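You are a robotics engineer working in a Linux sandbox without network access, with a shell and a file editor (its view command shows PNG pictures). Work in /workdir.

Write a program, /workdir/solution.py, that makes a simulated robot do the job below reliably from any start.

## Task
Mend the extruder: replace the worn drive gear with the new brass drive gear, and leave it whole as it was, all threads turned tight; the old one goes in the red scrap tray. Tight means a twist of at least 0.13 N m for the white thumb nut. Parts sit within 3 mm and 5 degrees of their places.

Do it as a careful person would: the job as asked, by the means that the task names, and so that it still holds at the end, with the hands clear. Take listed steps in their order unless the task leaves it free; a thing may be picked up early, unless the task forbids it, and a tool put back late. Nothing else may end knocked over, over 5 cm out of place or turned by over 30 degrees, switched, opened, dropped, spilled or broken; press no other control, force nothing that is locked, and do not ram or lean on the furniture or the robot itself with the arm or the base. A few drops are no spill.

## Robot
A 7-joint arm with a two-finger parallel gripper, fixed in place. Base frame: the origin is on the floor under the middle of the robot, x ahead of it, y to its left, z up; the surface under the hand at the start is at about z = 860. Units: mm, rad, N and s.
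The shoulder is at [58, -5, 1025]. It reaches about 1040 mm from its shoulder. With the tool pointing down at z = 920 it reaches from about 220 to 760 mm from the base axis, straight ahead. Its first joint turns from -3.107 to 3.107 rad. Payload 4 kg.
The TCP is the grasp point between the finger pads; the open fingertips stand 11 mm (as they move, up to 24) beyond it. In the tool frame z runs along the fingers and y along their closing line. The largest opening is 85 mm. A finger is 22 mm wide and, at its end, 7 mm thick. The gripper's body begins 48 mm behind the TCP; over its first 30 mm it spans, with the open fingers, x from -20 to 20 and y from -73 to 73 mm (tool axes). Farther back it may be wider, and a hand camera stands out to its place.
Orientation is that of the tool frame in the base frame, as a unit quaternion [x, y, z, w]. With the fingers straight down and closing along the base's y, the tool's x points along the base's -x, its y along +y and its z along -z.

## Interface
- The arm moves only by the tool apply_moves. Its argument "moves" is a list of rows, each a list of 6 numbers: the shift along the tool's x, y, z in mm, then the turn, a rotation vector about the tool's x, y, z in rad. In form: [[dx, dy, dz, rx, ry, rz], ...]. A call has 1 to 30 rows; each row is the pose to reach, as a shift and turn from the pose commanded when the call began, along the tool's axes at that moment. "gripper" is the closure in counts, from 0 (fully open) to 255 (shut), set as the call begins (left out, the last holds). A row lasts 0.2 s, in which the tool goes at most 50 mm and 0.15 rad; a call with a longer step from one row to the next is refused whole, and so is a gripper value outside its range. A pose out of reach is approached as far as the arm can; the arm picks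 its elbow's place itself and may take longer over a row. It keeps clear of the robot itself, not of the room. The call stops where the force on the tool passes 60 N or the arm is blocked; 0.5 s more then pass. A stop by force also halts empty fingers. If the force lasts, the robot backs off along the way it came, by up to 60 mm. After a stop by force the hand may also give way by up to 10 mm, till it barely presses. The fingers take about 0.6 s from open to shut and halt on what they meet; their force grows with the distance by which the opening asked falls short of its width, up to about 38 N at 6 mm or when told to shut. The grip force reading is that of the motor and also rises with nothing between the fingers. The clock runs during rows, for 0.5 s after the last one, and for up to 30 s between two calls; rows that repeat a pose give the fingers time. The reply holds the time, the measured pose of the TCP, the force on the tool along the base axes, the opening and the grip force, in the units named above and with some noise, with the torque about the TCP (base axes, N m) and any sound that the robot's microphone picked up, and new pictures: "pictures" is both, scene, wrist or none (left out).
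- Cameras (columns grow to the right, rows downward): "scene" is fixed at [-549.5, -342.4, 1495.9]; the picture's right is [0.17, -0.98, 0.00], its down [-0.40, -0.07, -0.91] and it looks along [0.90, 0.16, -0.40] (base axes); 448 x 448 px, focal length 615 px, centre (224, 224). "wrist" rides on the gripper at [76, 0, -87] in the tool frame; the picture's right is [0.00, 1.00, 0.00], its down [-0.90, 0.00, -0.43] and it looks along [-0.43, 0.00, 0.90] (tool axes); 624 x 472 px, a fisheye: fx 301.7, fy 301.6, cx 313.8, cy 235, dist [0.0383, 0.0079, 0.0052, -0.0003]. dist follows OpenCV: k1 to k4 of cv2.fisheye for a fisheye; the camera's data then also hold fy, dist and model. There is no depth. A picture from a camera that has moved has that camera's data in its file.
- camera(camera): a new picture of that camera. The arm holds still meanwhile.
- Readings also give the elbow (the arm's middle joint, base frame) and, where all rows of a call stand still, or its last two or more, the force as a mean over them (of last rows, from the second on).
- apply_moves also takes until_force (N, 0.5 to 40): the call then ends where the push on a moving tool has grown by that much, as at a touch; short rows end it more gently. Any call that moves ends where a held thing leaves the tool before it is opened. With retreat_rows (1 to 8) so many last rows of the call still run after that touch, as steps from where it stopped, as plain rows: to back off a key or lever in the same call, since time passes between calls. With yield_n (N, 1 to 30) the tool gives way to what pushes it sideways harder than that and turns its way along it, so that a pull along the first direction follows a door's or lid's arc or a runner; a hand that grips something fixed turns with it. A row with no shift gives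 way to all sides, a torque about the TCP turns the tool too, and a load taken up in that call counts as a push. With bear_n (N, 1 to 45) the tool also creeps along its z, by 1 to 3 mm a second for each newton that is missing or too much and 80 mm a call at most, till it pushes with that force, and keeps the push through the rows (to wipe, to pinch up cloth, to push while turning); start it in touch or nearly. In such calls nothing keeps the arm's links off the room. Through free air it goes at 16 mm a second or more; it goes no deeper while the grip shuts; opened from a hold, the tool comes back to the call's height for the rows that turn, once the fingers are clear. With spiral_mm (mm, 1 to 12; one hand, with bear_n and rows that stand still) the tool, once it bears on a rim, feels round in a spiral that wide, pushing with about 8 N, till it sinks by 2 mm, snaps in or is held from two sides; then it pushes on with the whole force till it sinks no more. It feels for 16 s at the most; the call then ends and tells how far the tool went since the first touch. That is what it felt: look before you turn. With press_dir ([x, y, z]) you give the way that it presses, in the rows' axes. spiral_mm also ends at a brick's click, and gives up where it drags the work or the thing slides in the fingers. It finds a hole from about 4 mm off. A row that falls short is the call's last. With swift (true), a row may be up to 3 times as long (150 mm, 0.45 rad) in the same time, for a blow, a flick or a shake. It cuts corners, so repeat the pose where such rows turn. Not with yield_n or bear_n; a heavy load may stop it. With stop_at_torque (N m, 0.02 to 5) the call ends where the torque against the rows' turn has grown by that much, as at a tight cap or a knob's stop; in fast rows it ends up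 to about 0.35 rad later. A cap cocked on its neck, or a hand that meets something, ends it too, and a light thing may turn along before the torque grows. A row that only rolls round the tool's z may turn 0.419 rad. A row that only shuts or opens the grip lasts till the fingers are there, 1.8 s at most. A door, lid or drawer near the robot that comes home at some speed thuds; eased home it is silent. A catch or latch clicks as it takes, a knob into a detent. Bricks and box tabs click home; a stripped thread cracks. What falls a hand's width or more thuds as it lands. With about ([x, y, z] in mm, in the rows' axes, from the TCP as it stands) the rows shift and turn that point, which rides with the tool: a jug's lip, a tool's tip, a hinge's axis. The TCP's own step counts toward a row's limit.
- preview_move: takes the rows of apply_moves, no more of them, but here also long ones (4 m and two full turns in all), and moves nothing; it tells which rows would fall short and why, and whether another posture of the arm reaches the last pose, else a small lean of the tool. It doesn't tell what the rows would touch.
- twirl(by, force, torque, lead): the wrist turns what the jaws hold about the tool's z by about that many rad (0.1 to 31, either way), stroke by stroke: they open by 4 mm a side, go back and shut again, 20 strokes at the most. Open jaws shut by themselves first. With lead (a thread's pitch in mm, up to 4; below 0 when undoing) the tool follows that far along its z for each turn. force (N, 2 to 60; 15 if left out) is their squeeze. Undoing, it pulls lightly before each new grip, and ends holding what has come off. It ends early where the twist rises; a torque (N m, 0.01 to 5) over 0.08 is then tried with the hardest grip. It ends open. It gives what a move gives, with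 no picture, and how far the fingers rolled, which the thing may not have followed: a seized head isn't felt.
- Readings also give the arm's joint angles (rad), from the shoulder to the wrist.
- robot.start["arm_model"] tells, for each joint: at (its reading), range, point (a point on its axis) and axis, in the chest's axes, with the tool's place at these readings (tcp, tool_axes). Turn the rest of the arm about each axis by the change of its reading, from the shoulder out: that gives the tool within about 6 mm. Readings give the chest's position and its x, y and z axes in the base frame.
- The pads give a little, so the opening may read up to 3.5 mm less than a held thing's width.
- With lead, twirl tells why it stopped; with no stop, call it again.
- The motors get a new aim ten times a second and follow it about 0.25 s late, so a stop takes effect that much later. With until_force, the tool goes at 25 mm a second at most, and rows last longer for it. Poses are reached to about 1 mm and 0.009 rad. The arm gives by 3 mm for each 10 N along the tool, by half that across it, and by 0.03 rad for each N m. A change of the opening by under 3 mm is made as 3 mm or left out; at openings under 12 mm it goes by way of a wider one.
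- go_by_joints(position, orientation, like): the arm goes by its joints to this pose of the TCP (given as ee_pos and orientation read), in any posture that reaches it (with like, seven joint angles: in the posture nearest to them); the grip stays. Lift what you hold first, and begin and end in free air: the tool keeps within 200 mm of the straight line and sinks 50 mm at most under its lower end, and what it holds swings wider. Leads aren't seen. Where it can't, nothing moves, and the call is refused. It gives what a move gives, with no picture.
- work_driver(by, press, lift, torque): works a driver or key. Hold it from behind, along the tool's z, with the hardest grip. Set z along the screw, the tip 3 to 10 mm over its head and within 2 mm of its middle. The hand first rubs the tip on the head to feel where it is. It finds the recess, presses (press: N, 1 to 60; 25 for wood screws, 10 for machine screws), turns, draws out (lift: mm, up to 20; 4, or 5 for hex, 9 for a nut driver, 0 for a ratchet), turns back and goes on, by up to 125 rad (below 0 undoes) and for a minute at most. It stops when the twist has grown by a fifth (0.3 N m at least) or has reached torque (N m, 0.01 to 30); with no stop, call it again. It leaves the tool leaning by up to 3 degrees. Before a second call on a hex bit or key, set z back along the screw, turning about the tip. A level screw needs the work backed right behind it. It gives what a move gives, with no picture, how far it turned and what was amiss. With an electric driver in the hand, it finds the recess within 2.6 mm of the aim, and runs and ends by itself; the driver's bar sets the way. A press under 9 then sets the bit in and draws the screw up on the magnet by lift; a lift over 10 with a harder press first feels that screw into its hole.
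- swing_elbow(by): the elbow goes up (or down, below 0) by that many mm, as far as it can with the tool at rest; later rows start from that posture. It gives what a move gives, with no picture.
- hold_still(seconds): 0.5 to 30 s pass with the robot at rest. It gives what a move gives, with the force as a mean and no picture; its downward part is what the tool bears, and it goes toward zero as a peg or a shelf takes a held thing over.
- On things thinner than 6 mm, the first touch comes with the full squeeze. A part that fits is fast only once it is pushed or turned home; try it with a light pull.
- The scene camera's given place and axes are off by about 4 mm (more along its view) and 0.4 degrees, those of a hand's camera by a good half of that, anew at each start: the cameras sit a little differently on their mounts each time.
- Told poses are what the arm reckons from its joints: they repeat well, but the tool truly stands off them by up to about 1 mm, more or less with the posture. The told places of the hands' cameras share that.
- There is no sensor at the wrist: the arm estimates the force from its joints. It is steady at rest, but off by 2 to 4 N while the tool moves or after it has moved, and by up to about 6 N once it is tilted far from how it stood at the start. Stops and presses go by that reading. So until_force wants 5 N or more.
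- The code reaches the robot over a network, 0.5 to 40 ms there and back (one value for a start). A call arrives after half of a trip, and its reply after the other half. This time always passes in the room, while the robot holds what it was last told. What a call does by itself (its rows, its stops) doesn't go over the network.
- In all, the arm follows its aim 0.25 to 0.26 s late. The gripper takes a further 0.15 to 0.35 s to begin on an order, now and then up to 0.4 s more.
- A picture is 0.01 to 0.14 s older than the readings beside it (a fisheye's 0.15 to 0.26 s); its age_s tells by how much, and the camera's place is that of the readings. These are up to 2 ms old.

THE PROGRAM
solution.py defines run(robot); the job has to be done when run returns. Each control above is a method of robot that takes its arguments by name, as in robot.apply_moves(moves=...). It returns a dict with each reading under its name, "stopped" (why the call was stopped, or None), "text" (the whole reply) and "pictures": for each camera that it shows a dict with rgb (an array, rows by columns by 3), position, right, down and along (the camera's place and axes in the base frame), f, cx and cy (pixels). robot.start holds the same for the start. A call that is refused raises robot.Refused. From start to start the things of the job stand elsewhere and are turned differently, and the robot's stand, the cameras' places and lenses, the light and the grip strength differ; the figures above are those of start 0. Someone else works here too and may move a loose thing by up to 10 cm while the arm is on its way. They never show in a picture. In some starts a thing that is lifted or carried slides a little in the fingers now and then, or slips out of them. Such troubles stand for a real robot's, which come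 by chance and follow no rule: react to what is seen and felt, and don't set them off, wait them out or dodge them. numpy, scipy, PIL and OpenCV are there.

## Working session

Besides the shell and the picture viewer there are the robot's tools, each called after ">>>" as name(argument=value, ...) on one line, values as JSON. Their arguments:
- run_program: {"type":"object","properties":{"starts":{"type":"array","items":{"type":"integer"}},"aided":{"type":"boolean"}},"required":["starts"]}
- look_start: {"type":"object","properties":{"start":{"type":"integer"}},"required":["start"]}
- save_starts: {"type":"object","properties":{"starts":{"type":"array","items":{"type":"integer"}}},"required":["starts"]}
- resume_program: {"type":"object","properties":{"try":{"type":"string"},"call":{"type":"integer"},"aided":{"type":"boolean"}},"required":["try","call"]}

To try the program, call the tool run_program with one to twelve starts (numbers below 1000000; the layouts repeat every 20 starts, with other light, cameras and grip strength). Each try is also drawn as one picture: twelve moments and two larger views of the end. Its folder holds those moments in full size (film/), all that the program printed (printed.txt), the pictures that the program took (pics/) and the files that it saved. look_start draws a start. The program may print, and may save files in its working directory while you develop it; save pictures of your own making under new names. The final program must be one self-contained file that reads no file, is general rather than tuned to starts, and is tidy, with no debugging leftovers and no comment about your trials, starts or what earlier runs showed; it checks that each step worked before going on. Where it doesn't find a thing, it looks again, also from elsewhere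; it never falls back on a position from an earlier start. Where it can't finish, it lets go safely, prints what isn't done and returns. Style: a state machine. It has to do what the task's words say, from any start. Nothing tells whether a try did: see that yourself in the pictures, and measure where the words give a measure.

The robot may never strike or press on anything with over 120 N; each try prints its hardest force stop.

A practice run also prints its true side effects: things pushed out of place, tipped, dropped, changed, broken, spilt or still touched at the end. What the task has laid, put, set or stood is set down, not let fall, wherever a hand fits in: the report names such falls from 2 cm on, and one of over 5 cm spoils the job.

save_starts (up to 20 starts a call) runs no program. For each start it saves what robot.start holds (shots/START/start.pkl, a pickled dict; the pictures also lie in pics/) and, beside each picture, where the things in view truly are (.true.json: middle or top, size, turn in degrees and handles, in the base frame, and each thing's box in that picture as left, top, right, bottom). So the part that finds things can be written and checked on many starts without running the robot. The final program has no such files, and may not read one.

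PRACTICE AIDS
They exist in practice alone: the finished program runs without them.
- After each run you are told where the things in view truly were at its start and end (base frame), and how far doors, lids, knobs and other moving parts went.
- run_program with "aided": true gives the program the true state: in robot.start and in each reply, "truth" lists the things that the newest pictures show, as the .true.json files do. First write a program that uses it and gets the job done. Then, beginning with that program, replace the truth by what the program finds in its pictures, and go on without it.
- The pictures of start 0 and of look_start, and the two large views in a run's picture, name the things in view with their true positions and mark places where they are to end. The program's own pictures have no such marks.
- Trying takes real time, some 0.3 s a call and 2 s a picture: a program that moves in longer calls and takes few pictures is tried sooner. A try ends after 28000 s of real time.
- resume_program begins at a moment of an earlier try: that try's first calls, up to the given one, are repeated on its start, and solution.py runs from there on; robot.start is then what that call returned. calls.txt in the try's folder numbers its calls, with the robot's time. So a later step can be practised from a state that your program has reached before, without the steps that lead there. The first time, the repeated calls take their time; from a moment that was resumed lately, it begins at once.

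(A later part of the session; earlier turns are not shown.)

>>> run_program(starts=[55,56,57,58,59,60,61,62,63,64], aided=true)

```text
start 55: the program ran to its end; ended at 1134 s after 320 calls; force stops 0; side effects: none; picture: runs/021_start55/film.png
truly, at the start (base frame, mm): extruder body middle [556.0, -140.0, 914.0], turned -143.0 degrees; brass drive gear middle [400.0, -287.0, 877.0], turned -136.0 degrees; idler bearing middle [551.0, -154.0, 931.0], turned -143.0 degrees; extruder cover middle [561.0, -146.0, 945.0], turned -143.0 degrees; white thumb nut middle [589.0, -124.0, 955.0], turned -143.0 degrees; white thumb nut middle [532.0, -168.0, 955.0], turned -143.0 degrees; worn drive gear middle [569.0, -140.0, 931.0], turned -143.0 degrees; red scrap tray top [349.0, -378.0, 873.0], turned -136.0 degrees
truly, at the end (base frame, mm): extruder body middle [556.0, -140.0, 914.0], turned -142.0 degrees; brass drive gear middle [569.0, -140.0, 931.0], turned -143.0 degrees; idler bearing middle [551.0, -154.0, 931.0], turned -142.0 degrees; extruder cover middle [561.0, -147.0, 945.0], turned -142.0 degrees; white thumb nut middle [590.0, -124.0, 955.0], turned -59.0 degrees; white thumb nut middle [532.0, -168.0, 955.0], turned -175.0 degrees; worn drive gear middle [349.0, -378.0, 881.0], turned -135.0 degrees; red scrap tray top [349.0, -378.0, 873.0], turned -136.0 degrees; extruder kit board middle [504.0, -229.0, 868.0], turned -136.0 degrees; extruder leaflet middle [655.0, -372.0, 980.0], turned -135.0 degrees; potentiometer middle [809.0, -87.0, 873.0], turned -45.0 degrees; motor test stand flywheel middle [854.0, -203.0, 920.0], turned to -0.0 degrees (shut 0.0, open 360.0); motor test stand middle [863.0,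 -212.0, 897.0], turned -135.0 degrees; scrap tray middle [349.0, -378.0, 881.0], turned -136.0 degrees; test lead middle [896.0, -307.0, 880.0]; test lead middle [918.0, -286.0, 880.0]
truly, parts that move: motor test stand flywheel turns from 0 (shut) to 360 (open) degrees: -0 at the start, -0 to -0 on the way, -0 at the end; cell tester test button slides from 0 (shut) to 2 (open) mm: -0 at the start, -0 to -0 on the way, -0 at the end
first thumb nut: tight at 0.21 N m
second thumb nut: tight at 0.28 N m
The extruder is mended.

start 56: the program ran to its end; ended at 1511 s after 526 calls; force stops 0; side effects: none; picture: runs/021_start56/film.png
truly, at the start (base frame, mm): extruder body middle [560.0, -171.0, 914.0], turned -160.0 degrees; brass drive gear middle [410.0, -294.0, 877.0], turned -133.0 degrees; idler bearing middle [551.0, -182.0, 931.0], turned -160.0 degrees; extruder cover middle [563.0, -178.0, 945.0], turned -160.0 degrees; white thumb nut middle [597.0, -166.0, 955.0], turned -160.0 degrees; white thumb nut middle [529.0, -190.0, 955.0], turned -160.0 degrees; worn drive gear middle [573.0, -175.0, 931.0], turned -160.0 degrees; red scrap tray top [365.0, -388.0, 873.0], turned -133.0 degrees; extruder kit board middle [510.0, -229.0, 868.0], turned -133.0 degrees; scrap tray middle [365.0, -388.0, 881.0], turned -133.0 degrees; extruder leaflet middle [655.0, -372.0, 980.0], turned -135.0 degrees; amplifier board middle [488.0, -544.0, 865.0], turned -135.0 degrees
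truly, at the end (base frame, mm): extruder body middle [561.0, -171.0, 914.0], turned -161.0 degrees; brass drive gear middle [573.0, -175.0, 931.0], turned -161.0 degrees; idler bearing middle [552.0, -182.0, 931.0], turned -160.0 degrees; extruder cover middle [564.0, -178.0, 945.0], turned -160.0 degrees; white thumb nut middle [598.0, -167.0, 955.0], turned 175.0 degrees; white thumb nut middle [530.0, -191.0, 955.0], turned 151.0 degrees; worn drive gear middle [360.0, -393.0, 881.0], turned -132.0 degrees; red scrap tray top [365.0, -387.0, 873.0], turned -133.0 degrees; motor test stand flywheel middle [854.0, -203.0, 920.0], turned to -0.0 degrees (shut 0.0, open 360.0); extruder kit board middle [510.0, -229.0, 868.0], turned -133.0 degrees; potentiometer middle [816.0, -51.0, 873.0], turned -13.0 degrees; extruder leaflet middle [655.0, -372.0, 980.0], turned -135.0 degrees; motor test stand middle [863.0, -212.0, 897.0], turned -135.0 degrees; test lead middle [896.0, -307.0, 880.0]; test lead middle [918.0, -286.0, 880.0]; cell tester test button middle [955.0, -27.0, 882.0], slid to -0.0 (shut 0.0, open 2.0)
truly, parts that move: motor test stand flywheel turns from 0 (shut) to 360 (open) degrees: -0 at the start, -0 to -0 on the way, -0 at the end; cell tester test button slides from 0 (shut) to 2 (open) mm: -0 at the start, -0 to -0 on the way, -0 at the end
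first thumb nut: tight at 0.29 N m
second thumb nut: tight at 0.22 N m
INSPECT, cover: it isn't at its seat
SEARCH, cover: it isn't to be seen
SEARCH, cover: it isn't to be seen
SEARCH, cover: it isn't to be seen
SEARCH, cover: it isn't to be seen
SEARCH, cover: it isn't to be seen
SEARCH, cover: it isn't to be seen

start 57: the program ran to its end; ended at 1104 s after 320 calls; force stops 0; side effects: none; picture: runs/021_start57/film.png
truly, at the start (base frame, mm): extruder body middle [515.0, -170.0, 914.0], turned -132.0 degrees; brass drive gear middle [396.0, -238.0, 877.0], turned -135.0 degrees; idler bearing middle [513.0, -185.0, 931.0], turned -132.0 degrees; extruder cover middle [521.0, -175.0, 945.0], turned -132.0 degrees; white thumb nut middle [545.0, -149.0, 955.0], turned -132.0 degrees; white thumb nut middle [497.0, -202.0, 955.0], turned -132.0 degrees; worn drive gear middle [528.0, -168.0, 931.0], turned -132.0 degrees; red scrap tray top [347.0, -330.0, 873.0], turned -135.0 degrees; scrap tray middle [347.0, -330.0, 881.0], turned -135.0 degrees; extruder kit board middle [499.0, -178.0, 868.0], turned -135.0 degrees; extruder leaflet middle [655.0, -301.0, 980.0], turned -135.0 degrees; amplifier board middle [488.0, -474.0, 865.0], turned -135.0 degrees
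truly, at the end (base frame, mm): extruder body middle [516.0, -169.0, 914.0], turned -132.0 degrees; brass drive gear middle [528.0, -167.0, 931.0], turned -132.0 degrees; idler bearing middle [513.0, -183.0, 931.0], turned -132.0 degrees; extruder cover middle [522.0, -174.0, 945.0], turned -132.0 degrees; white thumb nut middle [546.0, -148.0, 955.0], turned 176.0 degrees; white thumb nut middle [498.0, -201.0, 955.0], turned -133.0 degrees; worn drive gear middle [347.0, -329.0, 881.0], turned -136.0 degrees; red scrap tray top [347.0, -330.0, 873.0], turned -135.0 degrees; extruder kit board middle [499.0, -178.0, 868.0], turned -135.0 degrees; extruder leaflet middle [655.0, -301.0, 980.0], turned -135.0 degrees; scrap tray middle [347.0, -330.0, 881.0], turned -135.0 degrees; motor test stand flywheel middle [854.0, -133.0, 920.0], turned to -0.0 degrees (shut 0.0, open 360.0); amplifier board middle [488.0, -474.0, 865.0], turned -135.0 degrees; motor test stand middle [863.0, -141.0, 897.0], turned -135.0 degrees; potentiometer middle [828.0, 0.0, 873.0], turned -11.0 degrees; iron lead middle [600.0, -543.0, 867.0]
truly, parts that move: motor test stand flywheel turns from 0 (shut) to 360 (open) degrees: -0 at the start, -0 to -0 on the way, -0 at the end; cell tester test button slides from 0 (shut) to 2 (open) mm: -0 at the start, -0 to -0 on the way, -0 at the end; reflow plate heat dial turns from 0 (shut) to 140 (open) degrees: 0 at the start, 0 to 0 on the way, 0 at the end; fume extractor fan turns from 0 (shut) to 360 (open) degrees: -0 at the start, -0 to -0 on the way, -0 at the end
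first thumb nut: tight at 0.21 N m
second thumb nut: tight at 0.34 N m
The extruder is mended.

start 58: the program ran to its end; ended at 1105 s after 307 calls; force stops 0; side effects: none; picture: runs/021_start58/film.png
truly, at the start (base frame, mm): extruder body middle [516.0, -110.0, 914.0], turned -136.0 degrees; brass drive gear middle [369.0, -257.0, 877.0], turned -135.0 degrees; idler bearing middle [512.0, -124.0, 931.0], turned -136.0 degrees; extruder cover middle [521.0, -116.0, 945.0], turned -136.0 degrees; white thumb nut middle [547.0, -91.0, 955.0], turned -136.0 degrees; white thumb nut middle [495.0, -141.0, 955.0], turned -136.0 degrees; worn drive gear middle [529.0, -109.0, 931.0], turned -136.0 degrees; red scrap tray top [320.0, -350.0, 873.0], turned -135.0 degrees; extruder kit board middle [471.0, -196.0, 868.0], turned -135.0 degrees; scrap tray middle [320.0, -350.0, 881.0], turned -135.0 degrees; extruder leaflet middle [585.0, -372.0, 980.0], turned -135.0 degrees
truly, at the end (base frame, mm): extruder body middle [516.0, -110.0, 914.0], turned -137.0 degrees; brass drive gear middle [528.0, -109.0, 931.0], turned -137.0 degrees; idler bearing middle [512.0, -124.0, 931.0], turned -137.0 degrees; extruder cover middle [522.0, -116.0, 945.0], turned -136.0 degrees; white thumb nut middle [547.0, -91.0, 955.0], turned -161.0 degrees; white thumb nut middle [495.0, -141.0, 955.0], turned -160.0 degrees; worn drive gear middle [320.0, -350.0, 881.0], turned -135.0 degrees; red scrap tray top [320.0, -350.0, 873.0], turned -135.0 degrees; extruder kit board middle [470.0, -196.0, 868.0], turned -135.0 degrees; extruder leaflet middle [585.0, -372.0, 980.0], turned -135.0 degrees; motor test stand flywheel middle [784.0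, -203.0, 920.0], turned to -0.0 degrees (shut 0.0, open 360.0); potentiometer middle [770.0, -28.0, 873.0], turned -36.0 degrees; motor test stand middle [792.0, -212.0, 897.0], turned -135.0 degrees; scrap tray middle [320.0, -350.0, 881.0], turned -135.0 degrees; test lead middle [826.0, -307.0, 880.0]; cross screwdriver middle [820.0, 99.0, 875.0], turned -20.0 degrees
truly, parts that move: motor test stand flywheel turns from 0 (shut) to 360 (open) degrees: -0 at the start, -0 to -0 on the way, -0 at the end; cell tester test button slides from 0 (shut) to 2 (open) mm: -0 at the start, -0 to -0 on the way, -0 at the end
first thumb nut: tight at 0.21 N m
second thumb nut: tight at 0.18 N m
The extruder is mended.

start 59: the program ran to its end; ended at 1132 s after 330 calls; force stops 0; side effects: none; picture: runs/021_start59/film.png
truly, at the start (base frame, mm): extruder body middle [584.0, -66.0, 914.0], turned -146.0 degrees; brass drive gear middle [422.0, -206.0, 877.0], turned -136.0 degrees; idler bearing middle [578.0, -80.0, 931.0], turned -146.0 degrees; extruder cover middle [588.0, -73.0, 945.0], turned -146.0 degrees; white thumb nut middle [618.0, -53.0, 955.0], turned -146.0 degrees; white thumb nut middle [559.0, -93.0, 955.0], turned -146.0 degrees; worn drive gear middle [597.0, -67.0, 931.0], turned -146.0 degrees; red scrap tray top [371.0, -296.0, 873.0], turned -136.0 degrees; scrap tray middle [371.0, -296.0, 881.0], turned -136.0 degrees; extruder kit board middle [526.0, -148.0, 868.0], turned -136.0 degrees; extruder leaflet middle [655.0, -301.0, 980.0], turned -135.0 degrees; amplifier board middle [488.0, -474.0, 865.0], turned -135.0 degrees; relay board middle [428.0, -534.0, 865.0], turned -135.0 degrees;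 terminal block middle [354.0, -587.0, 867.0], turned 25.0 degrees; iron lead middle [600.0, -543.0, 867.0]
truly, at the end (base frame, mm): extruder body middle [584.0, -67.0, 914.0], turned -146.0 degrees; brass drive gear middle [596.0, -68.0, 931.0], turned -146.0 degrees; idler bearing middle [578.0, -80.0, 931.0], turned -146.0 degrees; extruder cover middle [587.0, -74.0, 945.0], turned -146.0 degrees; white thumb nut middle [618.0, -53.0, 955.0], turned 172.0 degrees; white thumb nut middle [558.0, -93.0, 955.0], turned 177.0 degrees; worn drive gear middle [371.0, -296.0, 881.0], turned -136.0 degrees; red scrap tray top [371.0, -296.0, 873.0], turned -136.0 degrees; extruder kit board middle [526.0, -148.0, 868.0], turned -136.0 degrees; extruder leaflet middle [655.0, -301.0, 980.0], turned -135.0 degrees; motor test stand flywheel middle [854.0, -133.0, 920.0], turned to -0.0 degrees (shut 0.0, open 360.0); potentiometer middle [836.0, 26.0, 873.0], turned -14.0 degrees; motor test stand middle [863.0, -141.0, 897.0], turned -135.0 degrees; scrap tray middle [371.0, -296.0, 881.0], turned -136.0 degrees; test lead middle [896.0, -236.0, 880.0]; test lead middle [918.0, -216.0, 880.0]
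truly, parts that move: motor test stand flywheel turns from 0 (shut) to 360 (open) degrees: -0 at the start, -0 to -0 on the way, -0 at the end; cell tester test button slides from 0 (shut) to 2 (open) mm: -0 at the start, -0 to -0 on the way, -0 at the end; fume extractor fan turns from 0 (shut) to 360 (open) degrees: -0 at the start, -0 to -0 on the way, -0 at the end
first thumb nut: tight at 0.24 N m
second thumb nut: tight at 0.27 N m
The extruder is mended.

start 60: the program ran to its end; ended at 1552 s after 581 calls; force stops 0; side effects: none; picture: runs/021_start60/film.png
truly, at the start (base frame, mm): extruder body middle [607.0, -134.0, 914.0], turned -125.0 degrees; brass drive gear middle [438.0, -268.0, 877.0], turned -135.0 degrees; idler bearing middle [607.0, -148.0, 931.0], turned -125.0 degrees; extruder cover middle [614.0, -138.0, 945.0], turned -125.0 degrees; white thumb nut middle [634.0, -108.0, 955.0], turned -125.0 degrees; white thumb nut middle [593.0, -168.0, 955.0], turned -125.0 degrees; worn drive gear middle [619.0, -130.0, 931.0], turned -125.0 degrees; red scrap tray top [388.0, -360.0, 873.0], turned -135.0 degrees
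truly, at the end (base frame, mm): extruder body middle [608.0, -134.0, 914.0], turned -124.0 degrees; brass drive gear middle [620.0, -130.0, 931.0], turned -64.0 degrees; idler bearing middle [607.0, -149.0, 931.0], turned -124.0 degrees; extruder cover middle [614.0, -139.0, 945.0], turned -124.0 degrees; white thumb nut middle [634.0, -108.0, 955.0], turned -149.0 degrees; white thumb nut middle [594.0, -168.0, 955.0], turned -146.0 degrees; worn drive gear middle [387.0, -359.0, 881.0], turned -136.0 degrees; red scrap tray top [388.0, -360.0, 873.0], turned -135.0 degrees; extruder kit board middle [541.0, -209.0, 868.0], turned -135.0 degrees; extruder leaflet middle [691.0, -337.0, 980.0], turned -135.0 degrees; scrap tray middle [388.0, -360.0, 881.0], turned -135.0 degrees; motor test stand flywheel middle [890.0, -168.0, 920.0], turned to -0.0 degrees (shut 0.0, open 360.0); amplifier board middle [523.0, -509.0, 865.0], turned -135.0 degrees; motor test stand middle [898.0, -176.0, 897.0], turned -135.0 degrees
truly, parts that move: motor test stand flywheel turns from 0 (shut) to 360 (open) degrees: -0 at the start, -0 to -0 on the way, -0 at the end; cell tester test button slides from 0 (shut) to 2 (open) mm: -0 at the start, -0 to -0 on the way, -0 at the end; bench supply power button slides from 0 (shut) to 2 (open) mm: -0 at the start, -0 to -0 on the way, -0 at the end
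first thumb nut: tight at 0.23 N m
second thumb nut: tight at 0.31 N m
INSPECT, cover: it isn't at its seat
SEARCH, cover: it isn't to be seen
SEARCH, cover: it isn't to be seen
SEARCH, cover: it isn't to be seen
SEARCH, cover: it isn't to be seen
SEARCH, cover: it isn't to be seen
SEARCH, cover: it isn't to be seen
SEARCH, cover: it isn't to be seen

start 61: the program ran to its end; ended at 1306 s after 488 calls; force stops 0; side effects: none; picture: runs/021_start61/film.png
truly, at the start (base frame, mm): extruder body middle [461.0, -266.0, 914.0], turned -145.0 degrees; brass drive gear middle [376.0, -315.0, 877.0], turned -135.0 degrees; idler bearing middle [455.0, -280.0, 931.0], turned -145.0 degrees; extruder cover middle [466.0, -273.0, 945.0], turned -145.0 degrees; white thumb nut middle [495.0, -252.0, 955.0], turned -145.0 degrees; white thumb nut middle [436.0, -293.0, 955.0], turned -145.0 degrees; worn drive gear middle [474.0, -267.0, 931.0], turned -145.0 degrees; red scrap tray top [327.0, -408.0, 873.0], turned -135.0 degrees; scrap tray middle [327.0, -408.0, 881.0], turned -135.0 degrees; terminal block middle [318.0, -693.0, 867.0], turned 25.0 degrees; relay board middle [393.0, -640.0, 865.0], turned -135.0 degrees
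truly, at the end (base frame, mm): extruder body middle [461.0, -266.0, 914.0], turned -146.0 degrees; brass drive gear middle [473.0, -267.0, 931.0], turned -146.0 degrees; idler bearing middle [455.0, -280.0, 931.0], turned -146.0 degrees; extruder cover middle [466.0, -273.0, 945.0], turned -146.0 degrees; white thumb nut middle [495.0, -252.0, 955.0], turned -179.0 degrees; white thumb nut middle [436.0, -293.0, 955.0], turned -171.0 degrees; worn drive gear middle [327.0, -408.0, 881.0], turned -135.0 degrees; red scrap tray top [327.0, -408.0, 873.0], turned -135.0 degrees; extruder kit board middle [478.0, -255.0, 868.0], turned -135.0 degrees; extruder leaflet middle [612.0, -399.0, 980.0], turned -135.0 degrees; scrap tray middle [327.0, -408.0, 881.0], turned -135.0 degrees; motor test stand middle [827.0, -247.0, 897.0], turned -135.0 degrees; relay board middle [393.0, -640.0, 865.0], turned -135.0 degrees
truly, parts that move: motor test stand flywheel turns from 0 (shut) to 360 (open) degrees: -0 at the start, -0 to -0 on the way, -0 at the end
PUT_ON, first thumb nut: it has shifted in the fingers
PUT_ON, first thumb nut: the extruder isn't to be seen
PUT_ON, first thumb nut: the extruder isn't to be seen
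PUT_ON, first thumb nut: the extruder isn't to be seen
first thumb nut: tight at 0.24 N m
second thumb nut: tight at 0.20 N m
The extruder is mended.

start 62: the program ran to its end; ended at 1137 s after 338 calls; force stops 0; side effects: none; picture: runs/021_start62/film.png
truly, at the start (base frame, mm): extruder body middle [557.0, -236.0, 914.0], turned -146.0 degrees; brass drive gear middle [470.0, -298.0, 877.0], turned -135.0 degrees; idler bearing middle [551.0, -249.0, 931.0], turned -146.0 degrees; extruder cover middle [561.0, -242.0, 945.0], turned -146.0 degrees; white thumb nut middle [591.0, -222.0, 955.0], turned -146.0 degrees; white thumb nut middle [532.0, -263.0, 955.0], turned -146.0 degrees; worn drive gear middle [570.0, -237.0, 931.0], turned -146.0 degrees; red scrap tray top [420.0, -389.0, 873.0], turned -135.0 degrees
truly, at the end (base frame, mm): extruder body middle [557.0, -235.0, 914.0], turned -146.0 degrees; brass drive gear middle [569.0, -236.0, 931.0], turned -145.0 degrees; idler bearing middle [551.0, -249.0, 931.0], turned -145.0 degrees; extruder cover middle [562.0, -242.0, 945.0], turned -146.0 degrees; white thumb nut middle [591.0, -222.0, 955.0], turned -173.0 degrees; white thumb nut middle [531.0, -262.0, 955.0], turned -179.0 degrees; worn drive gear middle [420.0, -390.0, 881.0], turned -132.0 degrees; red scrap tray top [420.0, -390.0, 873.0], turned -135.0 degrees; extruder kit board middle [573.0, -238.0, 868.0], turned -135.0 degrees; extruder leaflet middle [726.0, -372.0, 980.0], turned -135.0 degrees; scrap tray middle [420.0, -390.0, 881.0], turned -135.0 degrees; amplifier board middle [559.0, -544.0, 865.0], turned -135.0 degrees; motor test stand middle [933.0, -212.0, 897.0], turned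 -135.0 degrees; relay board middle [499.0, -604.0, 865.0], turned -135.0 degrees
truly, parts that move: motor test stand flywheel turns from 0 (shut) to 360 (open) degrees: -0 at the start, -0 to -0 on the way, -0 at the end
SCRAP, worn gear: it slipped out of the fingers
first thumb nut: tight at 0.14 N m
second thumb nut: tight at 0.22 N m
The extruder is mended.

start 63: the program ran to its end; ended at 1542 s after 561 calls; force stops 0; side effects: none; picture: runs/021_start63/film.png
truly, at the start (base frame, mm): extruder body middle [506.0, -238.0, 914.0], turned -125.0 degrees; brass drive gear middle [366.0, -324.0, 877.0], turned -136.0 degrees; idler bearing middle [505.0, -253.0, 931.0], turned -125.0 degrees; extruder cover middle [512.0, -243.0, 945.0], turned -125.0 degrees; white thumb nut middle [533.0, -213.0, 955.0], turned -125.0 degrees; white thumb nut middle [492.0, -272.0, 955.0], turned -125.0 degrees; worn drive gear middle [518.0, -235.0, 931.0], turned -125.0 degrees; red scrap tray top [315.0, -414.0, 873.0], turned -136.0 degrees; extruder kit board middle [470.0, -266.0, 868.0], turned -136.0 degrees; scrap tray middle [315.0, -414.0, 881.0], turned -136.0 degrees
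truly, at the end (base frame, mm): extruder body middle [507.0, -238.0, 914.0], turned -125.0 degrees; brass drive gear middle [518.0, -234.0, 931.0], turned -126.0 degrees; idler bearing middle [505.0, -253.0, 931.0], turned -125.0 degrees; extruder cover middle [512.0, -243.0, 945.0], turned -125.0 degrees; white thumb nut middle [534.0, -213.0, 955.0], turned -153.0 degrees; white thumb nut middle [492.0, -272.0, 955.0], turned -158.0 degrees; worn drive gear middle [313.0, -413.0, 881.0], turned -137.0 degrees; red scrap tray top [314.0, -414.0, 873.0], turned -136.0 degrees; motor test stand flywheel middle [819.0, -239.0, 920.0], turned to -0.0 degrees (shut 0.0, open 360.0); extruder leaflet middle [620.0, -408.0, 980.0], turned -135.0 degrees; extruder kit board middle [470.0, -266.0, 868.0], turned -136.0 degrees; potentiometer middle [747.0, -40.0, 873.0], turned -13.0 degrees; motor test stand middle [827.0, -247.0, 897.0], turned -135.0 degrees; test lead middle [861.0, -342.0, 880.0]; test lead middle [883.0, -322.0, 880.0]; cell tester test button middle [920.0, -63.0, 882.0], slid to -0.0 (shut 0.0, open 2.0)
truly, parts that move: motor test stand flywheel turns from 0 (shut) to 360 (open) degrees: -0 at the start, -0 to -0 on the way, -0 at the end; cell tester test button slides from 0 (shut) to 2 (open) mm: -0 at the start, -0 to -0 on the way, -0 at the end
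PUT_ON, cover: it has shifted in the fingers
first thumb nut: tight at 0.22 N m
second thumb nut: tight at 0.20 N m
INSPECT, cover: it isn't at its seat
SEARCH, cover: it isn't to be seen
SEARCH, cover: it isn't to be seen
SEARCH, cover: it isn't to be seen
SEARCH, cover: it isn't to be seen
SEARCH, cover: it isn't to be seen
SEARCH, cover: it isn't to be seen

start 64: the program ran to its end; ended at 1115 s after 324 calls; force stops 0; side effects: none; picture: runs/021_start64/film.png
truly, at the start (base frame, mm): extruder body middle [640.0, -252.0, 914.0], turned -143.0 degrees; brass drive gear middle [455.0, -373.0, 877.0], turned -137.0 degrees; idler bearing middle [634.0, -266.0, 931.0], turned -143.0 degrees; extruder cover middle [644.0, -258.0, 945.0], turned -143.0 degrees; white thumb nut middle [673.0, -237.0, 955.0], turned -143.0 degrees; white thumb nut middle [615.0, -280.0, 955.0], turned -143.0 degrees; worn drive gear middle [652.0, -252.0, 931.0], turned -143.0 degrees; red scrap tray top [403.0, -463.0, 873.0], turned -137.0 degrees; scrap tray middle [403.0, -463.0, 881.0], turned -137.0 degrees; extruder kit board middle [559.0, -315.0, 868.0], turned -137.0 degrees
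truly, at the end (base frame, mm): extruder body middle [638.0, -252.0, 914.0], turned -143.0 degrees; brass drive gear middle [651.0, -252.0, 931.0], turned -143.0 degrees; idler bearing middle [633.0, -266.0, 931.0], turned -143.0 degrees; extruder cover middle [644.0, -258.0, 945.0], turned -143.0 degrees; white thumb nut middle [672.0, -236.0, 955.0], turned -164.0 degrees; white thumb nut middle [614.0, -280.0, 955.0], turned 175.0 degrees; worn drive gear middle [403.0, -463.0, 881.0], turned -136.0 degrees; red scrap tray top [403.0, -463.0, 873.0], turned -137.0 degrees; extruder kit board middle [559.0, -315.0, 868.0], turned -137.0 degrees; extruder leaflet middle [691.0, -478.0, 980.0], turned -135.0 degrees; motor test stand flywheel middle [890.0, -310.0, 920.0], turned to -0.0 degrees (shut 0.0, open 360.0); potentiometer middle [846.0, -135.0, 873.0], turned -49.0 degrees; motor test stand middle [898.0, -318.0, 897.0], turned -135.0 degrees; scrap tray middle [403.0, -463.0, 881.0], turned -137.0 degrees; test lead middle [932.0, -413.0, 880.0]; test lead middle [953.0, -393.0, 880.0]
truly, parts that move: motor test stand flywheel turns from 0 (shut) to 360 (open) degrees: -0 at the start, -0 to -0 on the way, -0 at the end; cell tester test button slides from 0 (shut) to 2 (open) mm: -0 at the start, -0 to -0 on the way, -0 at the end; fume extractor fan turns from 0 (shut) to 360 (open) degrees: -0 at the start, -0 to -0 on the way, -0 at the end
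PUT_ON, cover: it slipped out of the fingers
first thumb nut: tight at 0.54 N m
second thumb nut: tight at 0.37 N m
The extruder is mended.
```

```bash
cd /workdir; for s in 55 56 57 58 59 60 61 62 63 64; do echo == $s; awk '/STATE INSPECT/{f=1} f&&/bfit|height|PRINT|picture/{print; n++} n>8{exit}' runs/021_start$s/log.txt | cut -c1-170; done
```

```text
== 55
#304 picture
#308 picture
   bfit seen_mounted lean0 [ 561.  -146.3  949.   217.8] -> [ 561.  -146.3  950.2  217.8] 0.39
   bfit measure lean0 [ 561.  -146.3  950.2  217.8] -> [ 561.2 -146.7  950.2  217.3] 0.53
   height cover 1.183723759282998
#313 picture
   bfit seen_mounted lean0 [ 589.4 -124.3  962.   217.9] -> [ 589.4 -124.3  961.8  217.9] 0.9
   bfit measure lean0 [ 589.4 -124.3  961.8  217.9] -> [ 589.5 -124.4  961.8  217.9] 0.93
   height first thumb nut -0.1717723864319396
== 56
#286 picture
#290 picture
   bfit seen_mounted lean0 [ 563.9 -178.6  949.   199.3] -> [ 563.9 -178.6  949.1  199.3] 0.58
   bfit measure lean0 [ 563.9 -178.6  949.1  199.3] -> [ 563.9 -178.4  949.1  199.4] 0.6
#293 picture
   bfit seen_mounted lean0 [ 563.9 -178.8  949.   199.3] -> [ 563.9 -178.8  949.2  199.3] 0.59
   bfit measure lean0 [ 563.9 -178.8  949.2  199.3] -> [ 564.1 -178.6  949.2  199.3] 0.59
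   height cover 99
PRINT INSPECT, cover: it isn't at its seat
== 57
#302 picture
#306 picture
   bfit seen_mounted lean0 [ 522.  -174.6  949.   227.9] -> [ 522.  -174.6  945.3  227.9] 0.32
#309 picture
   bfit seen_mounted lean0 [ 522.2 -174.5  949.   227.9] -> [ 522.2 -174.5  947.1  227.9] 0.35
   bfit measure lean0 [ 522.2 -174.5  947.1  227.9] -> [ 521.9 -174.1  947.1  227.9] 0.57
   height cover -1.8990719055072987
#313 picture
   bfit seen_mounted lean0 [ 546.4 -148.   962.   227.8] -> [ 546.4 -148.   961.9  227.8] 0.94
== 58
#291 picture
#295 picture
   bfit seen_mounted lean0 [ 520.5 -116.2  949.   223.4] -> [ 520.5 -116.2  948.7  223.4] 0.49
   bfit measure lean0 [ 520.5 -116.2  948.7  223.4] -> [ 521.  -115.8  948.7  223.4] 0.58
   height cover -0.2549253985083624
#300 picture
   bfit seen_mounted lean0 [546.5 -91.5 962.  223.5] -> [546.5 -91.5 961.8 223.5] 0.89
   bfit measure lean0 [546.5 -91.5 961.8 223.5] -> [546.6 -91.6 961.8 223.5] 0.89
   height first thumb nut -0.19490961849339783
== 59
#314 picture
#318 picture
   bfit seen_mounted lean0 [588.1 -74.  949.  213.7] -> [588.1 -74.  949.6 213.7] 0.46
   bfit measure lean0 [588.1 -74.  949.6 213.7] -> [587.4 -74.2 949.6 213.7] 0.58
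   height cover 0.6133799362464742
#323 picture
   bfit seen_mounted lean0 [618.  -54.  962.  213.6] -> [618.  -54.  961.8 213.6] 0.96
   bfit measure lean0 [618.  -54.  961.8 213.6] -> [618.  -54.  961.8 213.6] 0.98
   height first thumb nut -0.19745025386112047
== 60
#302 picture
#306 picture
   bfit seen_mounted lean0 [ 614.5 -138.2  949.   236. ] -> [ 614.5 -138.2  950.3  236. ] 0.32
#309 picture
   bfit seen_mounted lean0 [ 614.5 -138.3  949.   235.9] -> [ 614.5 -138.3  951.4  235.9] 0.33
   height cover 99
PRINT INSPECT, cover: it isn't at its seat
#314 picture
   bfit seen_mounted lean0 [ 614.5 -138.3  949.   235.9] -> [ 614.5 -138.3  951.2  235.9] 0.3
== 61
#472 picture
#476 picture
   bfit seen_mounted lean0 [ 465.2 -272.5  949.   214.1] -> [ 465.2 -272.5  949.3  214.1] 0.46
   bfit measure lean0 [ 465.2 -272.5  949.3  214.1] -> [ 465.4 -272.7  949.3  213.7] 0.55
   height cover 0.2932199314649324
#481 picture
   bfit seen_mounted lean0 [ 495.  -252.2  962.   214.2] -> [ 495.  -252.2  962.1  214.2] 0.84
   bfit measure lean0 [ 495.  -252.2  962.1  214.2] -> [ 495.  -252.1  962.1  214.2] 0.84
   height first thumb nut 0.12424685790551848
== 62
#322 picture
#326 picture
   bfit seen_mounted lean0 [ 561.7 -240.9  949.   214.5] -> [ 561.7 -240.9  948.5  214.5] 0.35
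   bfit measure lean0 [ 561.7 -240.9  948.5  214.5] -> [ 562.2 -241.1  948.5  214.1] 0.58
   height cover -0.5109632992465549
#331 picture
   bfit seen_mounted lean0 [ 591.1 -220.3  962.   214.6] -> [ 591.1 -220.3  961.7  214.6] 0.93
   bfit measure lean0 [ 591.1 -220.3  961.7  214.6] -> [ 591.  -220.2  961.7  214.6] 0.93
   height first thumb nut -0.2766634259892271
== 63
#320 picture
#324 picture
   bfit seen_mounted lean0 [ 512.7 -242.2  949.   234.8] -> [ 512.7 -242.2  951.6  234.8] 0.34
#327 picture
   bfit seen_mounted lean0 [ 512.7 -242.3  949.   234.7] -> [ 512.7 -242.3  951.6  234.7] 0.32
   height cover 99
PRINT INSPECT, cover: it isn't at its seat
#332 picture
   bfit seen_mounted lean0 [ 512.6 -242.4  949.   234.8] -> [ 512.6 -242.4  951.4  234.8] 0.34
== 64
#308 picture
#312 picture
   bfit seen_mounted lean0 [ 643.  -258.3  949.   217.2] -> [ 643.  -258.3  948.6  217.2] 0.37
   bfit measure lean0 [ 643.  -258.3  948.6  217.2] -> [ 643.3 -258.5  948.6  216.7] 0.57
   height cover -0.42567185232644533
#317 picture
   bfit seen_mounted lean0 [ 671.4 -236.3  962.   217.3] -> [ 671.4 -236.3  961.8  217.3] 0.96
   bfit measure lean0 [ 671.4 -236.3  961.8  217.3] -> [ 671.5 -236.3  961.8  217.3] 0.97
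   height first thumb nut -0.15886986222278665
```

```bash
cd /workdir && awk '/STATE SCREW_DOWN first/{f=1} f{print} /STATE PICK_UP second/{if(f)exit}' runs/021_start62/log.txt | cut -c1-330; echo; awk '/STATE SCREW_DOWN first/{f=1} f{print} /STATE PICK_UP second/{if(f)exit}' runs/021_start64/log.txt | cut -c1-330
```

```text
STATE SCREW_DOWN first thumb nut t 700.2 call 230 grasp [  0.8  -0.2 -14.2   0. ] pose None body [ 561.7 -241.3  923.   214.9]
#231 twirl {by:31,lead:1.0,force:20,torque:0.2} | t 762.8 p [591.5, -220.5, 978.3] ypr [-25.    0.5   0.5] F [-0.37, -1.74, 1.09] Tz 0.16 w 34.7 0.1 q37 0.778 -2.854 fingers rolled: 16.755 ; strokes: 6
#232 mv {n:1,end:[0.0,0.0,-0.23,0.01,-0.01,-0.0]} | t 763.5 p [591.4, -220.3, 978.4] ypr [-25.   -0.1   0. ] F [-0.1, -1.6, 1.5] Tz 0.21 w 34.7 0.0 q37 0.784 -2.854 
#233 twirl {by:31,lead:1.0,force:20,torque:0.2} | t 834.5 p [590.8, -220.9, 975.5] ypr [-25.    0.4   0. ] F [-0.64, -1.53, -0.13] Tz 0.1 w 34.7 0.0 q37 0.789 -2.848 fingers rolled: 15.708 ; strokes: 6
#234 mv {n:1,end:[0.01,0.0,-1.0,0.0,-0.01,-0.0]} | t 835.2 p [591.1, -221.1, 976.8] ypr [-25.    0.4   0. ] F [-0.7, -2.1, -1.0] Tz 0.08 w 34.7 0.1 q37 0.791 -2.85 
#235 twirl {by:31,lead:1.0,force:20,torque:0.2} | t 873.5 p [591.6, -220.7, 976.2] ypr [72.4 -0.1  0.5] F [-0.7, -0.72, -0.48] Tz -0.03 w 34.3 0.1 q37 0.407 -1.312 fingers rolled: 5.184 ; strokes: 4 ; stopped: the twist at the wrist rose to the torque asked for
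#236 mv {gripper:146,n:1,end:[0.0,0.0,0.0,0.0,0.0,0.0]} | t 874.8 p [591.6, -220.7, 976.2] ypr [72.4 -0.1  0.5] F [-0.77, -0.93, -0.47] Tz -0.03 w 37.7 0.1 q37 0.407 -1.312 
#237 mv {n:2,end:[-0.04,0.23,-25.8,0.0,0.0,0.0]} | t 875.7 p [591.2, -221.0, 1001.9] ypr [72.4 -0.1  0.5] F [-1.7, -2.3, 0.6] Tz 0.05 w 37.7 0.0 q37 0.412 -1.319 
#238 mv {gripper:117,n:20,end:[44.15,34.22,0.14,0.0,0.01,-2.49]} | t 880.2 p [545.7, -252.4, 1002.4] ypr [-145.2   -0.1    0.1] F [1.2, -0.5, -0.5] Tz -0.01 w 46.2 0.0 q37 -0.143 1.028 
#239 hold  | t 881.3 p [545.7, -252.5, 1002.0] ypr [-145.4   -0.1    0.1] F [1.33, -0.53, -0.51] Tz -0.02 w 46.2 0.1 q37 -0.141 1.026 
#240 picture
   fit locate_extruder [ 561.7 -241.3  923.   214.9] -> [ 562.5 -240.7  923.   215.3] 0.81
#241 mv {gripper:146,n:2,end:[56.52,-0.69,-0.14,0.0,0.0,-0.01]} | t 882.3 p [592.0, -219.6, 1002.3] ypr [-144.6    0.    -0.1] F [-1.2, -1.8, 1.6] Tz 0.2 w 36.4 0.0 q37 -0.143 0.955 
#242 mv {n:1,end:[-0.28,0.16,6.3,-0.0,-0.0,0.0]} | t 883.0 p [591.6, -220.1, 996.1] ypr [-144.6    0.1   -0.2] F [-0.3, -2.9, 4.4] Tz 0.12 w 36.4 0.0 q37 -0.145 0.956 
#243 hold  | t 884.0 p [591.6, -220.1, 996.2] ypr [-144.6    0.1   -0.1] F [-0.31, -2.87, 4.4] Tz 0.13 w 36.4 0.1 q37 -0.145 0.956 
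#244 picture
   fit seen_mounted [ 562.5 -240.7  923.   215.3] -> [ 562.2 -240.7  923.   215.5] 0.76
   bfit seen_mounted lean0 [ 591.6 -219.8  962.   215.5] -> [ 591.6 -219.8  961.8  215.5] 0.89
   bfit measure lean0 [ 591.6 -219.8  961.8  215.5] -> [ 591.5 -219.7  961.8  215.5] 0.88
   height first thumb nut -0.23979118484191986
STATE TIGHTEN first thumb nut t 884.0 call 244 grasp [  0.8  -0.2 -14.2   0. ] pose None body [ 562.2 -240.7  923.   215.5]
#245 mv {n:1,end:[0.0,0.0,0.0,0.0,0.0,-0.04]} | t 885.0 p [591.7, -220.0, 996.2] ypr [-142.4    0.    -0.1] F [-0.5, -2.1, 4.3] Tz 0.19 w 36.4 0.1 q37 -0.154 0.991 
#246 mv {n:1,end:[0.0,0.0,0.0,0.0,0.0,-0.04]} | t 885.8 p [591.6, -220.2, 996.3] ypr [-140.6    0.    -0.1] F [-0.2, -1.8, 2.9] Tz 0.25 w 36.4 0.1 q37 -0.161 1.021 
#247 mv {n:1,end:[0.0,0.0,0.0,0.0,0.0,-0.04]} | t 886.5 p [591.6, -220.1, 996.2] ypr [-138.7    0.    -0.1] F [-0.4, -2.5, 2.4] Tz 0.11 w 36.4 0.0 q37 -0.168 1.051 
#248 mv {n:1,end:[0.0,0.0,0.0,0.0,0.0,-0.04]} | t 887.2 p [591.6, -219.9, 996.1] ypr [-136.4    0.    -0.1] F [-0.6, -2.7, 3.2] Tz 0.11 w 36.4 0.0 q37 -0.176 1.086 
#249 mv {n:1,end:[0.0,0.0,0.0,0.0,0.0,-0.04]} | t 888.0 p [591.7, -219.8, 996.2] ypr [-134.5    0.2   -0.1] F [-0.4, -1.6, 1.9] Tz 0.12 w 36.4 0.1 q37 -0.183 1.115 
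#250 mv {n:1,end:[0.0,0.0,0.0,0.0,0.0,-0.04]} | t 888.7 p [591.6, -219.8, 996.2] ypr [-132.6    0.    -0.1] F [0.5, -2.1, 1.3] Tz 0.13 w 36.4 0.0 q37 -0.19 1.145 
#251 mv {n:1,end:[0.0,0.0,0.0,0.0,0.0,-0.04]} | t 889.4 p [592.0, -219.4, 996.1] ypr [-130.5    0.    -0.1] F [0.2, -2.4, 2.2] Tz 0.1 w 36.4 0.1 q37 -0.199 1.182 
#252 mv {n:1,end:[0.0,0.0,0.0,0.0,0.0,-0.04]} | t 890.2 p [591.7, -220.3, 996.4] ypr [-128.4    0.    -0.1] F [-0.3, -2.1, 1.3] Tz 0.17 w 36.4 0.1 q37 -0.208 1.213 
#253 mv {n:1,end:[0.31,-0.42,6.4,-0.0,-0.0,0.0]} | t 890.9 p [591.2, -219.5, 989.0] ypr [-128.4    0.    -0.1] F [0.8, -0.4, 1.2] Tz 0.02 w 36.4 0.0 q37 -0.206 1.211 
#254 mv {n:1,end:[-0.0,0.27,-0.6,-0.0,-0.0,0.0]} | t 891.6 p [592.4, -219.9, 990.4] ypr [-128.4    0.    -0.1] F [-0.2, -0.6, 0.0] Tz 0.0 w 36.4 0.0 q37 -0.206 1.211 
#255 mv {n:1,end:[-0.26,-0.44,0.24,-0.0,-0.0,0.0]} | t 892.4 p [591.1, -219.4, 989.7] ypr [-128.4    0.    -0.1] F [-0.2, -1.3, -0.1] Tz -0.05 w 36.4 0.0 q37 -0.208 1.211 
#256 mv {n:1,end:[-0.01,0.36,-0.18,-0.0,-0.0,0.0]} | t 893.1 p [591.2, -219.4, 989.8] ypr [-128.4    0.    -0.1] F [-0.2, -1.4, 0.0] Tz -0.04 w 36.4 0.0 q37 -0.208 1.211 
#257 mv {until_force:6.0,n:8,end:[-0.01,0.02,13.3,0.0,0.0,0.0]} | t 895.2 p [592.0, -219.6, 976.4] ypr [-128.4    0.    -0.1] F [0.1, -1.4, 2.0] Tz -0.03 w 36.4 0.1 q37 -0.206 1.21 
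#258 mv {gripper:255,n:1,end:[0.0,0.0,0.0,0.0,0.0,0.0]} | t 896.4 p [591.5, -219.9, 977.5] ypr [-128.4   -0.1    0.2] F [0.56, -1.73, 1.35] Tz -0.04 w 22.8 32.7 q37 -0.204 1.206 
#259 mv {n:1,end:[0.0,0.0,0.0,0.0,0.0,0.04]} | t 897.1 p [591.4, -220.0, 977.5] ypr [-130.3   -0.1    0.2] F [-0.8, -2.4, 4.1] Tz 0.01 w 22.4 32.5 q37 -0.195 1.178 
#260 mv {n:1,end:[0.0,0.0,0.0,0.0,0.0,0.04]} | t 897.8 p [591.4, -220.0, 977.5] ypr [-132.2   -0.1    0.2] F [-0.7, -2.3, 3.9] Tz 0.13 w 22.4 33.1 q37 -0.188 1.148 
#261 mv {n:1,end:[0.0,0.0,0.0,0.0,0.0,0.04]} | t 898.5 p [591.5, -220.0, 977.4] ypr [-133.9   -0.1    0.2] F [-0.8, -1.6, 3.3] Tz 0.27 w 22.8 33.2 q37 -0.182 1.121 
#262 mv {n:1,end:[0.0,0.0,0.0,0.0,0.0,0.04]} | t 899.3 p [591.6, -219.9, 977.4] ypr [-136.    -0.     0.1] F [-0.2, -1.6, 2.0] Tz 0.24 w 22.8 32.8 q37 -0.175 1.087 
#263 mv {n:1,end:[0.0,0.0,0.0,0.0,0.0,0.04]} | t 900.0 p [591.6, -219.9, 977.4] ypr [-138.1   -0.1    0.1] F [-0.3, -0.6, 3.1] Tz 0.26 w 22.8 33.1 q37 -0.166 1.056 
#264 mv {n:1,end:[0.0,0.0,0.0,0.0,0.0,0.04]} | t 900.7 p [591.6, -219.8, 977.3] ypr [-139.8    0.     0.3] F [0.6, -1.5, 4.0] Tz 0.32 w 22.8 32.6 q37 -0.159 1.028 
#265 mv {n:1,end:[0.0,0.0,0.0,0.0,0.0,0.04]} | t 901.5 p [591.6, -219.8, 977.3] ypr [-142.     0.     0.3] F [0.2, -1.9, 3.8] Tz 0.29 w 22.8 33.2 q37 -0.15 0.993 
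#266 mv {n:1,end:[0.0,0.0,0.0,0.0,0.0,0.04]} | t 902.2 p [591.7, -219.7, 977.3] ypr [-143.9    0.     0.4] F [0.3, -1.9, 3.6] Tz 0.27 w 22.8 33.2 q37 -0.141 0.962 
#267 mv {n:1,end:[0.0,0.0,0.0,0.0,0.0,0.04]} | t 902.9 p [591.8, -219.7, 977.3] ypr [-145.9    0.2    0.3] F [0.2, -1.9, 3.6] Tz 0.24 w 22.8 32.6 q37 -0.134 0.932 
#268 mv {n:1,end:[0.0,0.0,0.0,0.0,0.0,0.04]} | t 903.7 p [591.6, -219.8, 977.2] ypr [-148.2    0.2    0.3] F [1.1, -2.1, 1.4] Tz 0.27 w 22.8 32.1 q37 -0.124 0.895 
#269 mv {gripper:146,n:1,end:[0.0,0.0,0.0,0.0,0.0,0.0]} | t 904.8 p [591.4, -220.0, 976.8] ypr [-148.3    0.2    0.3] F [1.44, -1.66, 0.06] Tz 0.03 w 36.4 0.1 q37 -0.124 0.894 
#270 mv {n:2,end:[0.07,0.12,-25.2,0.0,0.0,0.0]} | t 905.7 p [591.2, -219.9, 1002.0] ypr [-148.3    0.2    0.3] F [0.1, -2.8, -0.4] Tz 0.03 w 36.4 0.0 q37 -0.124 0.899 
PRINT first thumb nut: tight at 0.14 N m
STATE CHOOSE first thumb nut t 905.7 call 270 grasp [ -0.1  -0.  -15.5 -16.1] pose None body [ 562.2 -240.7  923.   215.5]
STATE PICK_UP second thumb nut t 905.7 call 270 grasp [ -0.1  -0.  -15.5 -16.1] pose [ 526.9 -331.6  882.  -180. ] body [ 562.2 -240.7  923.   215.5]

STATE SCREW_DOWN first thumb nut t 679.8 call 223 grasp [  0.1  -0.3 -14.    0. ] pose None body [ 643.5 -258.8  923.   216.7]
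#224 twirl {by:31,lead:1.0,force:20,torque:0.2} | t 742.1 p [673.7, -236.5, 978.3] ypr [-3.1 -0.1 -0.2] F [0.51, 0.83, 0.41] Tz 0.08 w 34.8 0.0 q37 0.478 -2.698 fingers rolled: 16.406 ; strokes: 6
#225 mv {n:1,end:[-0.0,-0.0,-0.69,-0.0,0.0,-0.0]} | t 742.9 p [673.1, -236.7, 978.8] ypr [-3.2  0.   0.5] F [0.3, 1.3, -1.5] Tz 0.15 w 34.8 0.0 q37 0.473 -2.697 
#226 twirl {by:31,lead:1.0,force:20,torque:0.2} | t 814.0 p [672.4, -236.5, 976.5] ypr [-3.4 -0.3  0.1] F [2.33, 0.36, -1.47] Tz 0.13 w 34.8 0.0 q37 0.476 -2.695 fingers rolled: 15.708 ; strokes: 6
#227 mv {n:1,end:[0.0,0.0,0.0,0.0,0.01,0.0]} | t 814.8 p [672.7, -236.6, 976.3] ypr [-3.3  0.2  0.1] F [1.5, 1.6, -2.2] Tz 0.13 w 34.8 0.0 q37 0.478 -2.7 
#228 twirl {by:31,lead:1.0,force:20,torque:0.2} | t 854.2 p [673.2, -235.6, 976.3] ypr [64.9 -0.1  0.1] F [1.71, 2.34, -1.07] Tz 0.15 w 34.8 0.0 q37 0.295 -1.557 fingers rolled: 5.62 ; strokes: 4 ; stopped: the twist at the wrist rose to the torque asked for
#229 mv {gripper:146,n:1,end:[0.0,0.0,0.0,0.0,0.0,0.0]} | t 854.9 p [673.2, -235.6, 976.5] ypr [64.9 -0.1  0.1] F [1.82, 2.41, -0.99] Tz 0.15 w 34.8 0.1 q37 0.295 -1.557 
#230 mv {n:2,end:[-0.03,0.04,-25.5,0.0,0.0,0.0]} | t 855.9 p [673.5, -235.2, 1001.2] ypr [64.9 -0.1  0.1] F [3.1, 0.4, -2.1] Tz 0.03 w 34.8 0.0 q37 0.295 -1.573 
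#231 mv {gripper:117,n:21,end:[51.68,26.68,-0.81,-0.0,0.0,-2.65]} | t 860.8 p [627.4, -271.2, 1001.9] ypr [-143.2    0.1   -0.1] F [1.8, 2.4, -1.3] Tz -0.04 w 45.6 0.1 q37 -0.127 1.051 
#232 hold  | t 861.8 p [627.4, -270.9, 1002.6] ypr [-143.2    0.1    0. ] F [1.57, 2.32, -1.66] Tz -0.05 w 45.6 0.1 q37 -0.127 1.051 
#233 picture
   fit locate_extruder [ 643.5 -258.8  923.   216.7] -> [ 644.8 -257.4  923.   217.1] 0.72
#234 mv {gripper:146,n:2,end:[58.04,-0.55,0.71,0.0,-0.0,-0.0]} | t 863.3 p [673.5, -235.5, 1001.5] ypr [-143.2    0.1   -0.1] F [1.8, 1.3, -1.4] Tz 0.1 w 36.8 0.0 q37 -0.115 0.984 
#235 mv {n:1,end:[-0.1,0.15,5.5,-0.0,-0.0,-0.0]} | t 864.1 p [673.3, -235.6, 996.7] ypr [-142.7    0.    -0.1] F [-0.4, 1.6, -2.5] Tz 0.03 w 36.8 0.1 q37 -0.117 0.991 
#236 hold  | t 865.1 p [673.3, -235.6, 996.5] ypr [-142.7    0.    -0.1] F [-0.33, 1.51, -2.53] Tz 0.03 w 36.8 0.1 q37 -0.117 0.991 
#237 picture
   fit seen_mounted [ 644.8 -257.4  923.   217.1] -> [ 644.2 -257.8  923.   217.3] 0.79
   bfit seen_mounted lean0 [ 672.8 -236.   962.   217.3] -> [ 672.8 -236.   961.6  217.3] 0.93
   bfit measure lean0 [ 672.8 -236.   961.6  217.3] -> [ 672.8 -236.   961.6  217.3] 0.92
   height first thumb nut -0.4411134557810783
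STATE TIGHTEN first thumb nut t 865.1 call 237 grasp [  0.1  -0.3 -14.    0. ] pose None body [ 644.2 -257.8  923.   217.3]
#238 mv {n:1,end:[0.0,0.0,0.0,0.0,0.0,-0.04]} | t 866.1 p [673.0, -236.2, 996.5] ypr [-140.8   -0.1    0.2] F [0.8, 0.5, -2.3] Tz 0.09 w 36.8 0.2 q37 -0.119 1.023 
#239 mv {n:1,end:[0.0,0.0,0.0,0.0,0.0,-0.04]} | t 866.8 p [673.0, -236.3, 996.3] ypr [-138.5   -0.1    0.2] F [1.4, -0.4, -1.4] Tz 0.06 w 36.8 0.0 q37 -0.124 1.059 
#240 mv {n:1,end:[0.0,0.0,0.0,0.0,0.0,-0.04]} | t 867.6 p [673.0, -236.3, 996.4] ypr [-136.9   -0.1    0.2] F [1.5, -0.2, -1.3] Tz 0.14 w 36.8 0.0 q37 -0.129 1.089 
#241 mv {n:1,end:[0.0,0.0,0.0,0.0,0.0,-0.04]} | t 868.3 p [673.0, -236.3, 996.4] ypr [-134.5   -0.1    0.2] F [1.2, -0.2, 0.5] Tz 0.12 w 36.8 0.0 q37 -0.134 1.129 
#242 mv {n:1,end:[0.0,0.0,0.0,0.0,0.0,-0.04]} | t 869.1 p [673.1, -236.1, 996.4] ypr [-132.8   -0.1    0.2] F [0.7, -0.8, 0.6] Tz 0.15 w 36.8 0.2 q37 -0.138 1.159 
#243 mv {n:1,end:[0.0,0.0,0.0,0.0,0.0,-0.04]} | t 869.8 p [673.1, -236.0, 996.5] ypr [-130.5   -0.1    0.2] F [0.4, 0.1, -0.2] Tz 0.15 w 36.8 0.1 q37 -0.143 1.197 
#244 mv {n:1,end:[0.0,0.0,0.0,0.0,0.0,-0.04]} | t 870.5 p [673.1, -236.1, 996.5] ypr [-128.6   -0.1    0.2] F [0.5, 1.3, -0.8] Tz 0.03 w 36.8 0.0 q37 -0.148 1.23 
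#245 mv {n:1,end:[0.0,0.0,0.0,0.0,0.0,-0.04]} | t 871.3 p [673.1, -236.1, 996.5] ypr [-126.6   -0.1    0.2] F [0.3, -0.9, -1.5] Tz 0.06 w 36.8 0.0 q37 -0.152 1.262 
#246 mv {n:1,end:[-0.05,-0.35,6.5,0.0,0.0,0.0]} | t 872.0 p [673.5, -236.0, 989.8] ypr [-126.6   -0.4   -0.2] F [1.2, -0.1, -1.1] Tz 0.22 w 36.8 0.1 q37 -0.15 1.262 
#247 mv {n:1,end:[-0.23,-0.35,-0.12,-0.0,0.0,0.0]} | t 872.8 p [673.0, -235.8, 989.9] ypr [-126.7    0.3   -0.1] F [0.9, 0.2, -0.8] Tz 0.19 w 36.8 0.1 q37 -0.157 1.262 
#248 mv {until_force:6.0,n:8,end:[-0.07,0.02,13.4,0.0,0.0,0.0]} | t 874.9 p [673.1, -235.4, 977.1] ypr [-126.7    0.3   -0.1] F [0.6, 0.9, -1.5] Tz 0.45 w 36.8 0.1 q37 -0.157 1.258 
#249 mv {gripper:255,n:1,end:[0.0,0.0,0.0,0.0,0.0,0.0]} | t 876.0 p [673.5, -235.6, 976.7] ypr [-126.8    0.4   -0.1] F [3.37, -0.13, -1.39] Tz 0.4 w 22.4 37.2 q37 -0.159 1.258 
#250 mv {n:1,end:[0.0,0.0,0.0,0.0,0.0,0.04]} | t 876.8 p [673.4, -235.6, 976.7] ypr [-128.3    0.5    0.1] F [5.0, -0.4, -0.7] Tz 0.63 w 22.8 36.9 q37 -0.154 1.23 
#251 mv {n:1,end:[0.0,0.0,0.0,0.0,0.0,0.04]} | t 877.5 p [673.5, -235.5, 976.7] ypr [-130.2    0.3   -0. ] F [3.7, -0.9, -0.2] Tz 0.68 w 22.8 36.8 q37 -0.148 1.197 
#252 mv {n:1,end:[0.0,0.0,0.0,0.0,0.0,0.04]} | t 878.2 p [673.6, -235.5, 976.7] ypr [-132.4    0.1    0. ] F [3.2, 0.0, -0.9] Tz 0.61 w 22.8 36.8 q37 -0.141 1.164 
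#253 mv {n:1,end:[0.0,0.0,0.0,0.0,0.0,0.04]} | t 879.0 p [673.5, -235.5, 976.7] ypr [-133.9    0.1    0. ] F [3.1, 0.2, -0.2] Tz 0.63 w 22.8 36.6 q37 -0.136 1.134 
#254 mv {gripper:146,n:1,end:[0.0,0.0,0.0,0.0,0.0,0.0]} | t 880.1 p [672.5, -235.4, 976.7] ypr [-134.5    0.1    0. ] F [1.76, 0.3, -0.87] Tz 0.4 w 36.4 0.1 q37 -0.134 1.126 
#255 mv {n:2,end:[0.05,0.02,-25.3,0.0,0.0,0.0]} | t 881.1 p [672.1, -235.6, 1001.6] ypr [-134.5    0.1    0. ] F [2.2, 1.3, -2.1] Tz 0.16 w 36.4 0.1 q37 -0.133 1.133 
PRINT first thumb nut: tight at 0.54 N m
STATE CHOOSE first thumb nut t 881.1 call 255 grasp [  0.7  -0.  -14.7 -16. ] pose None body [ 644.2 -257.8  923.   217.3]
STATE PICK_UP second thumb nut t 881.1 call 255 grasp [  0.7  -0.  -14.7 -16. ] pose [ 599.  -346.2  882.  -180. ] body [ 644.2 -257.8  923.   217.3]
```

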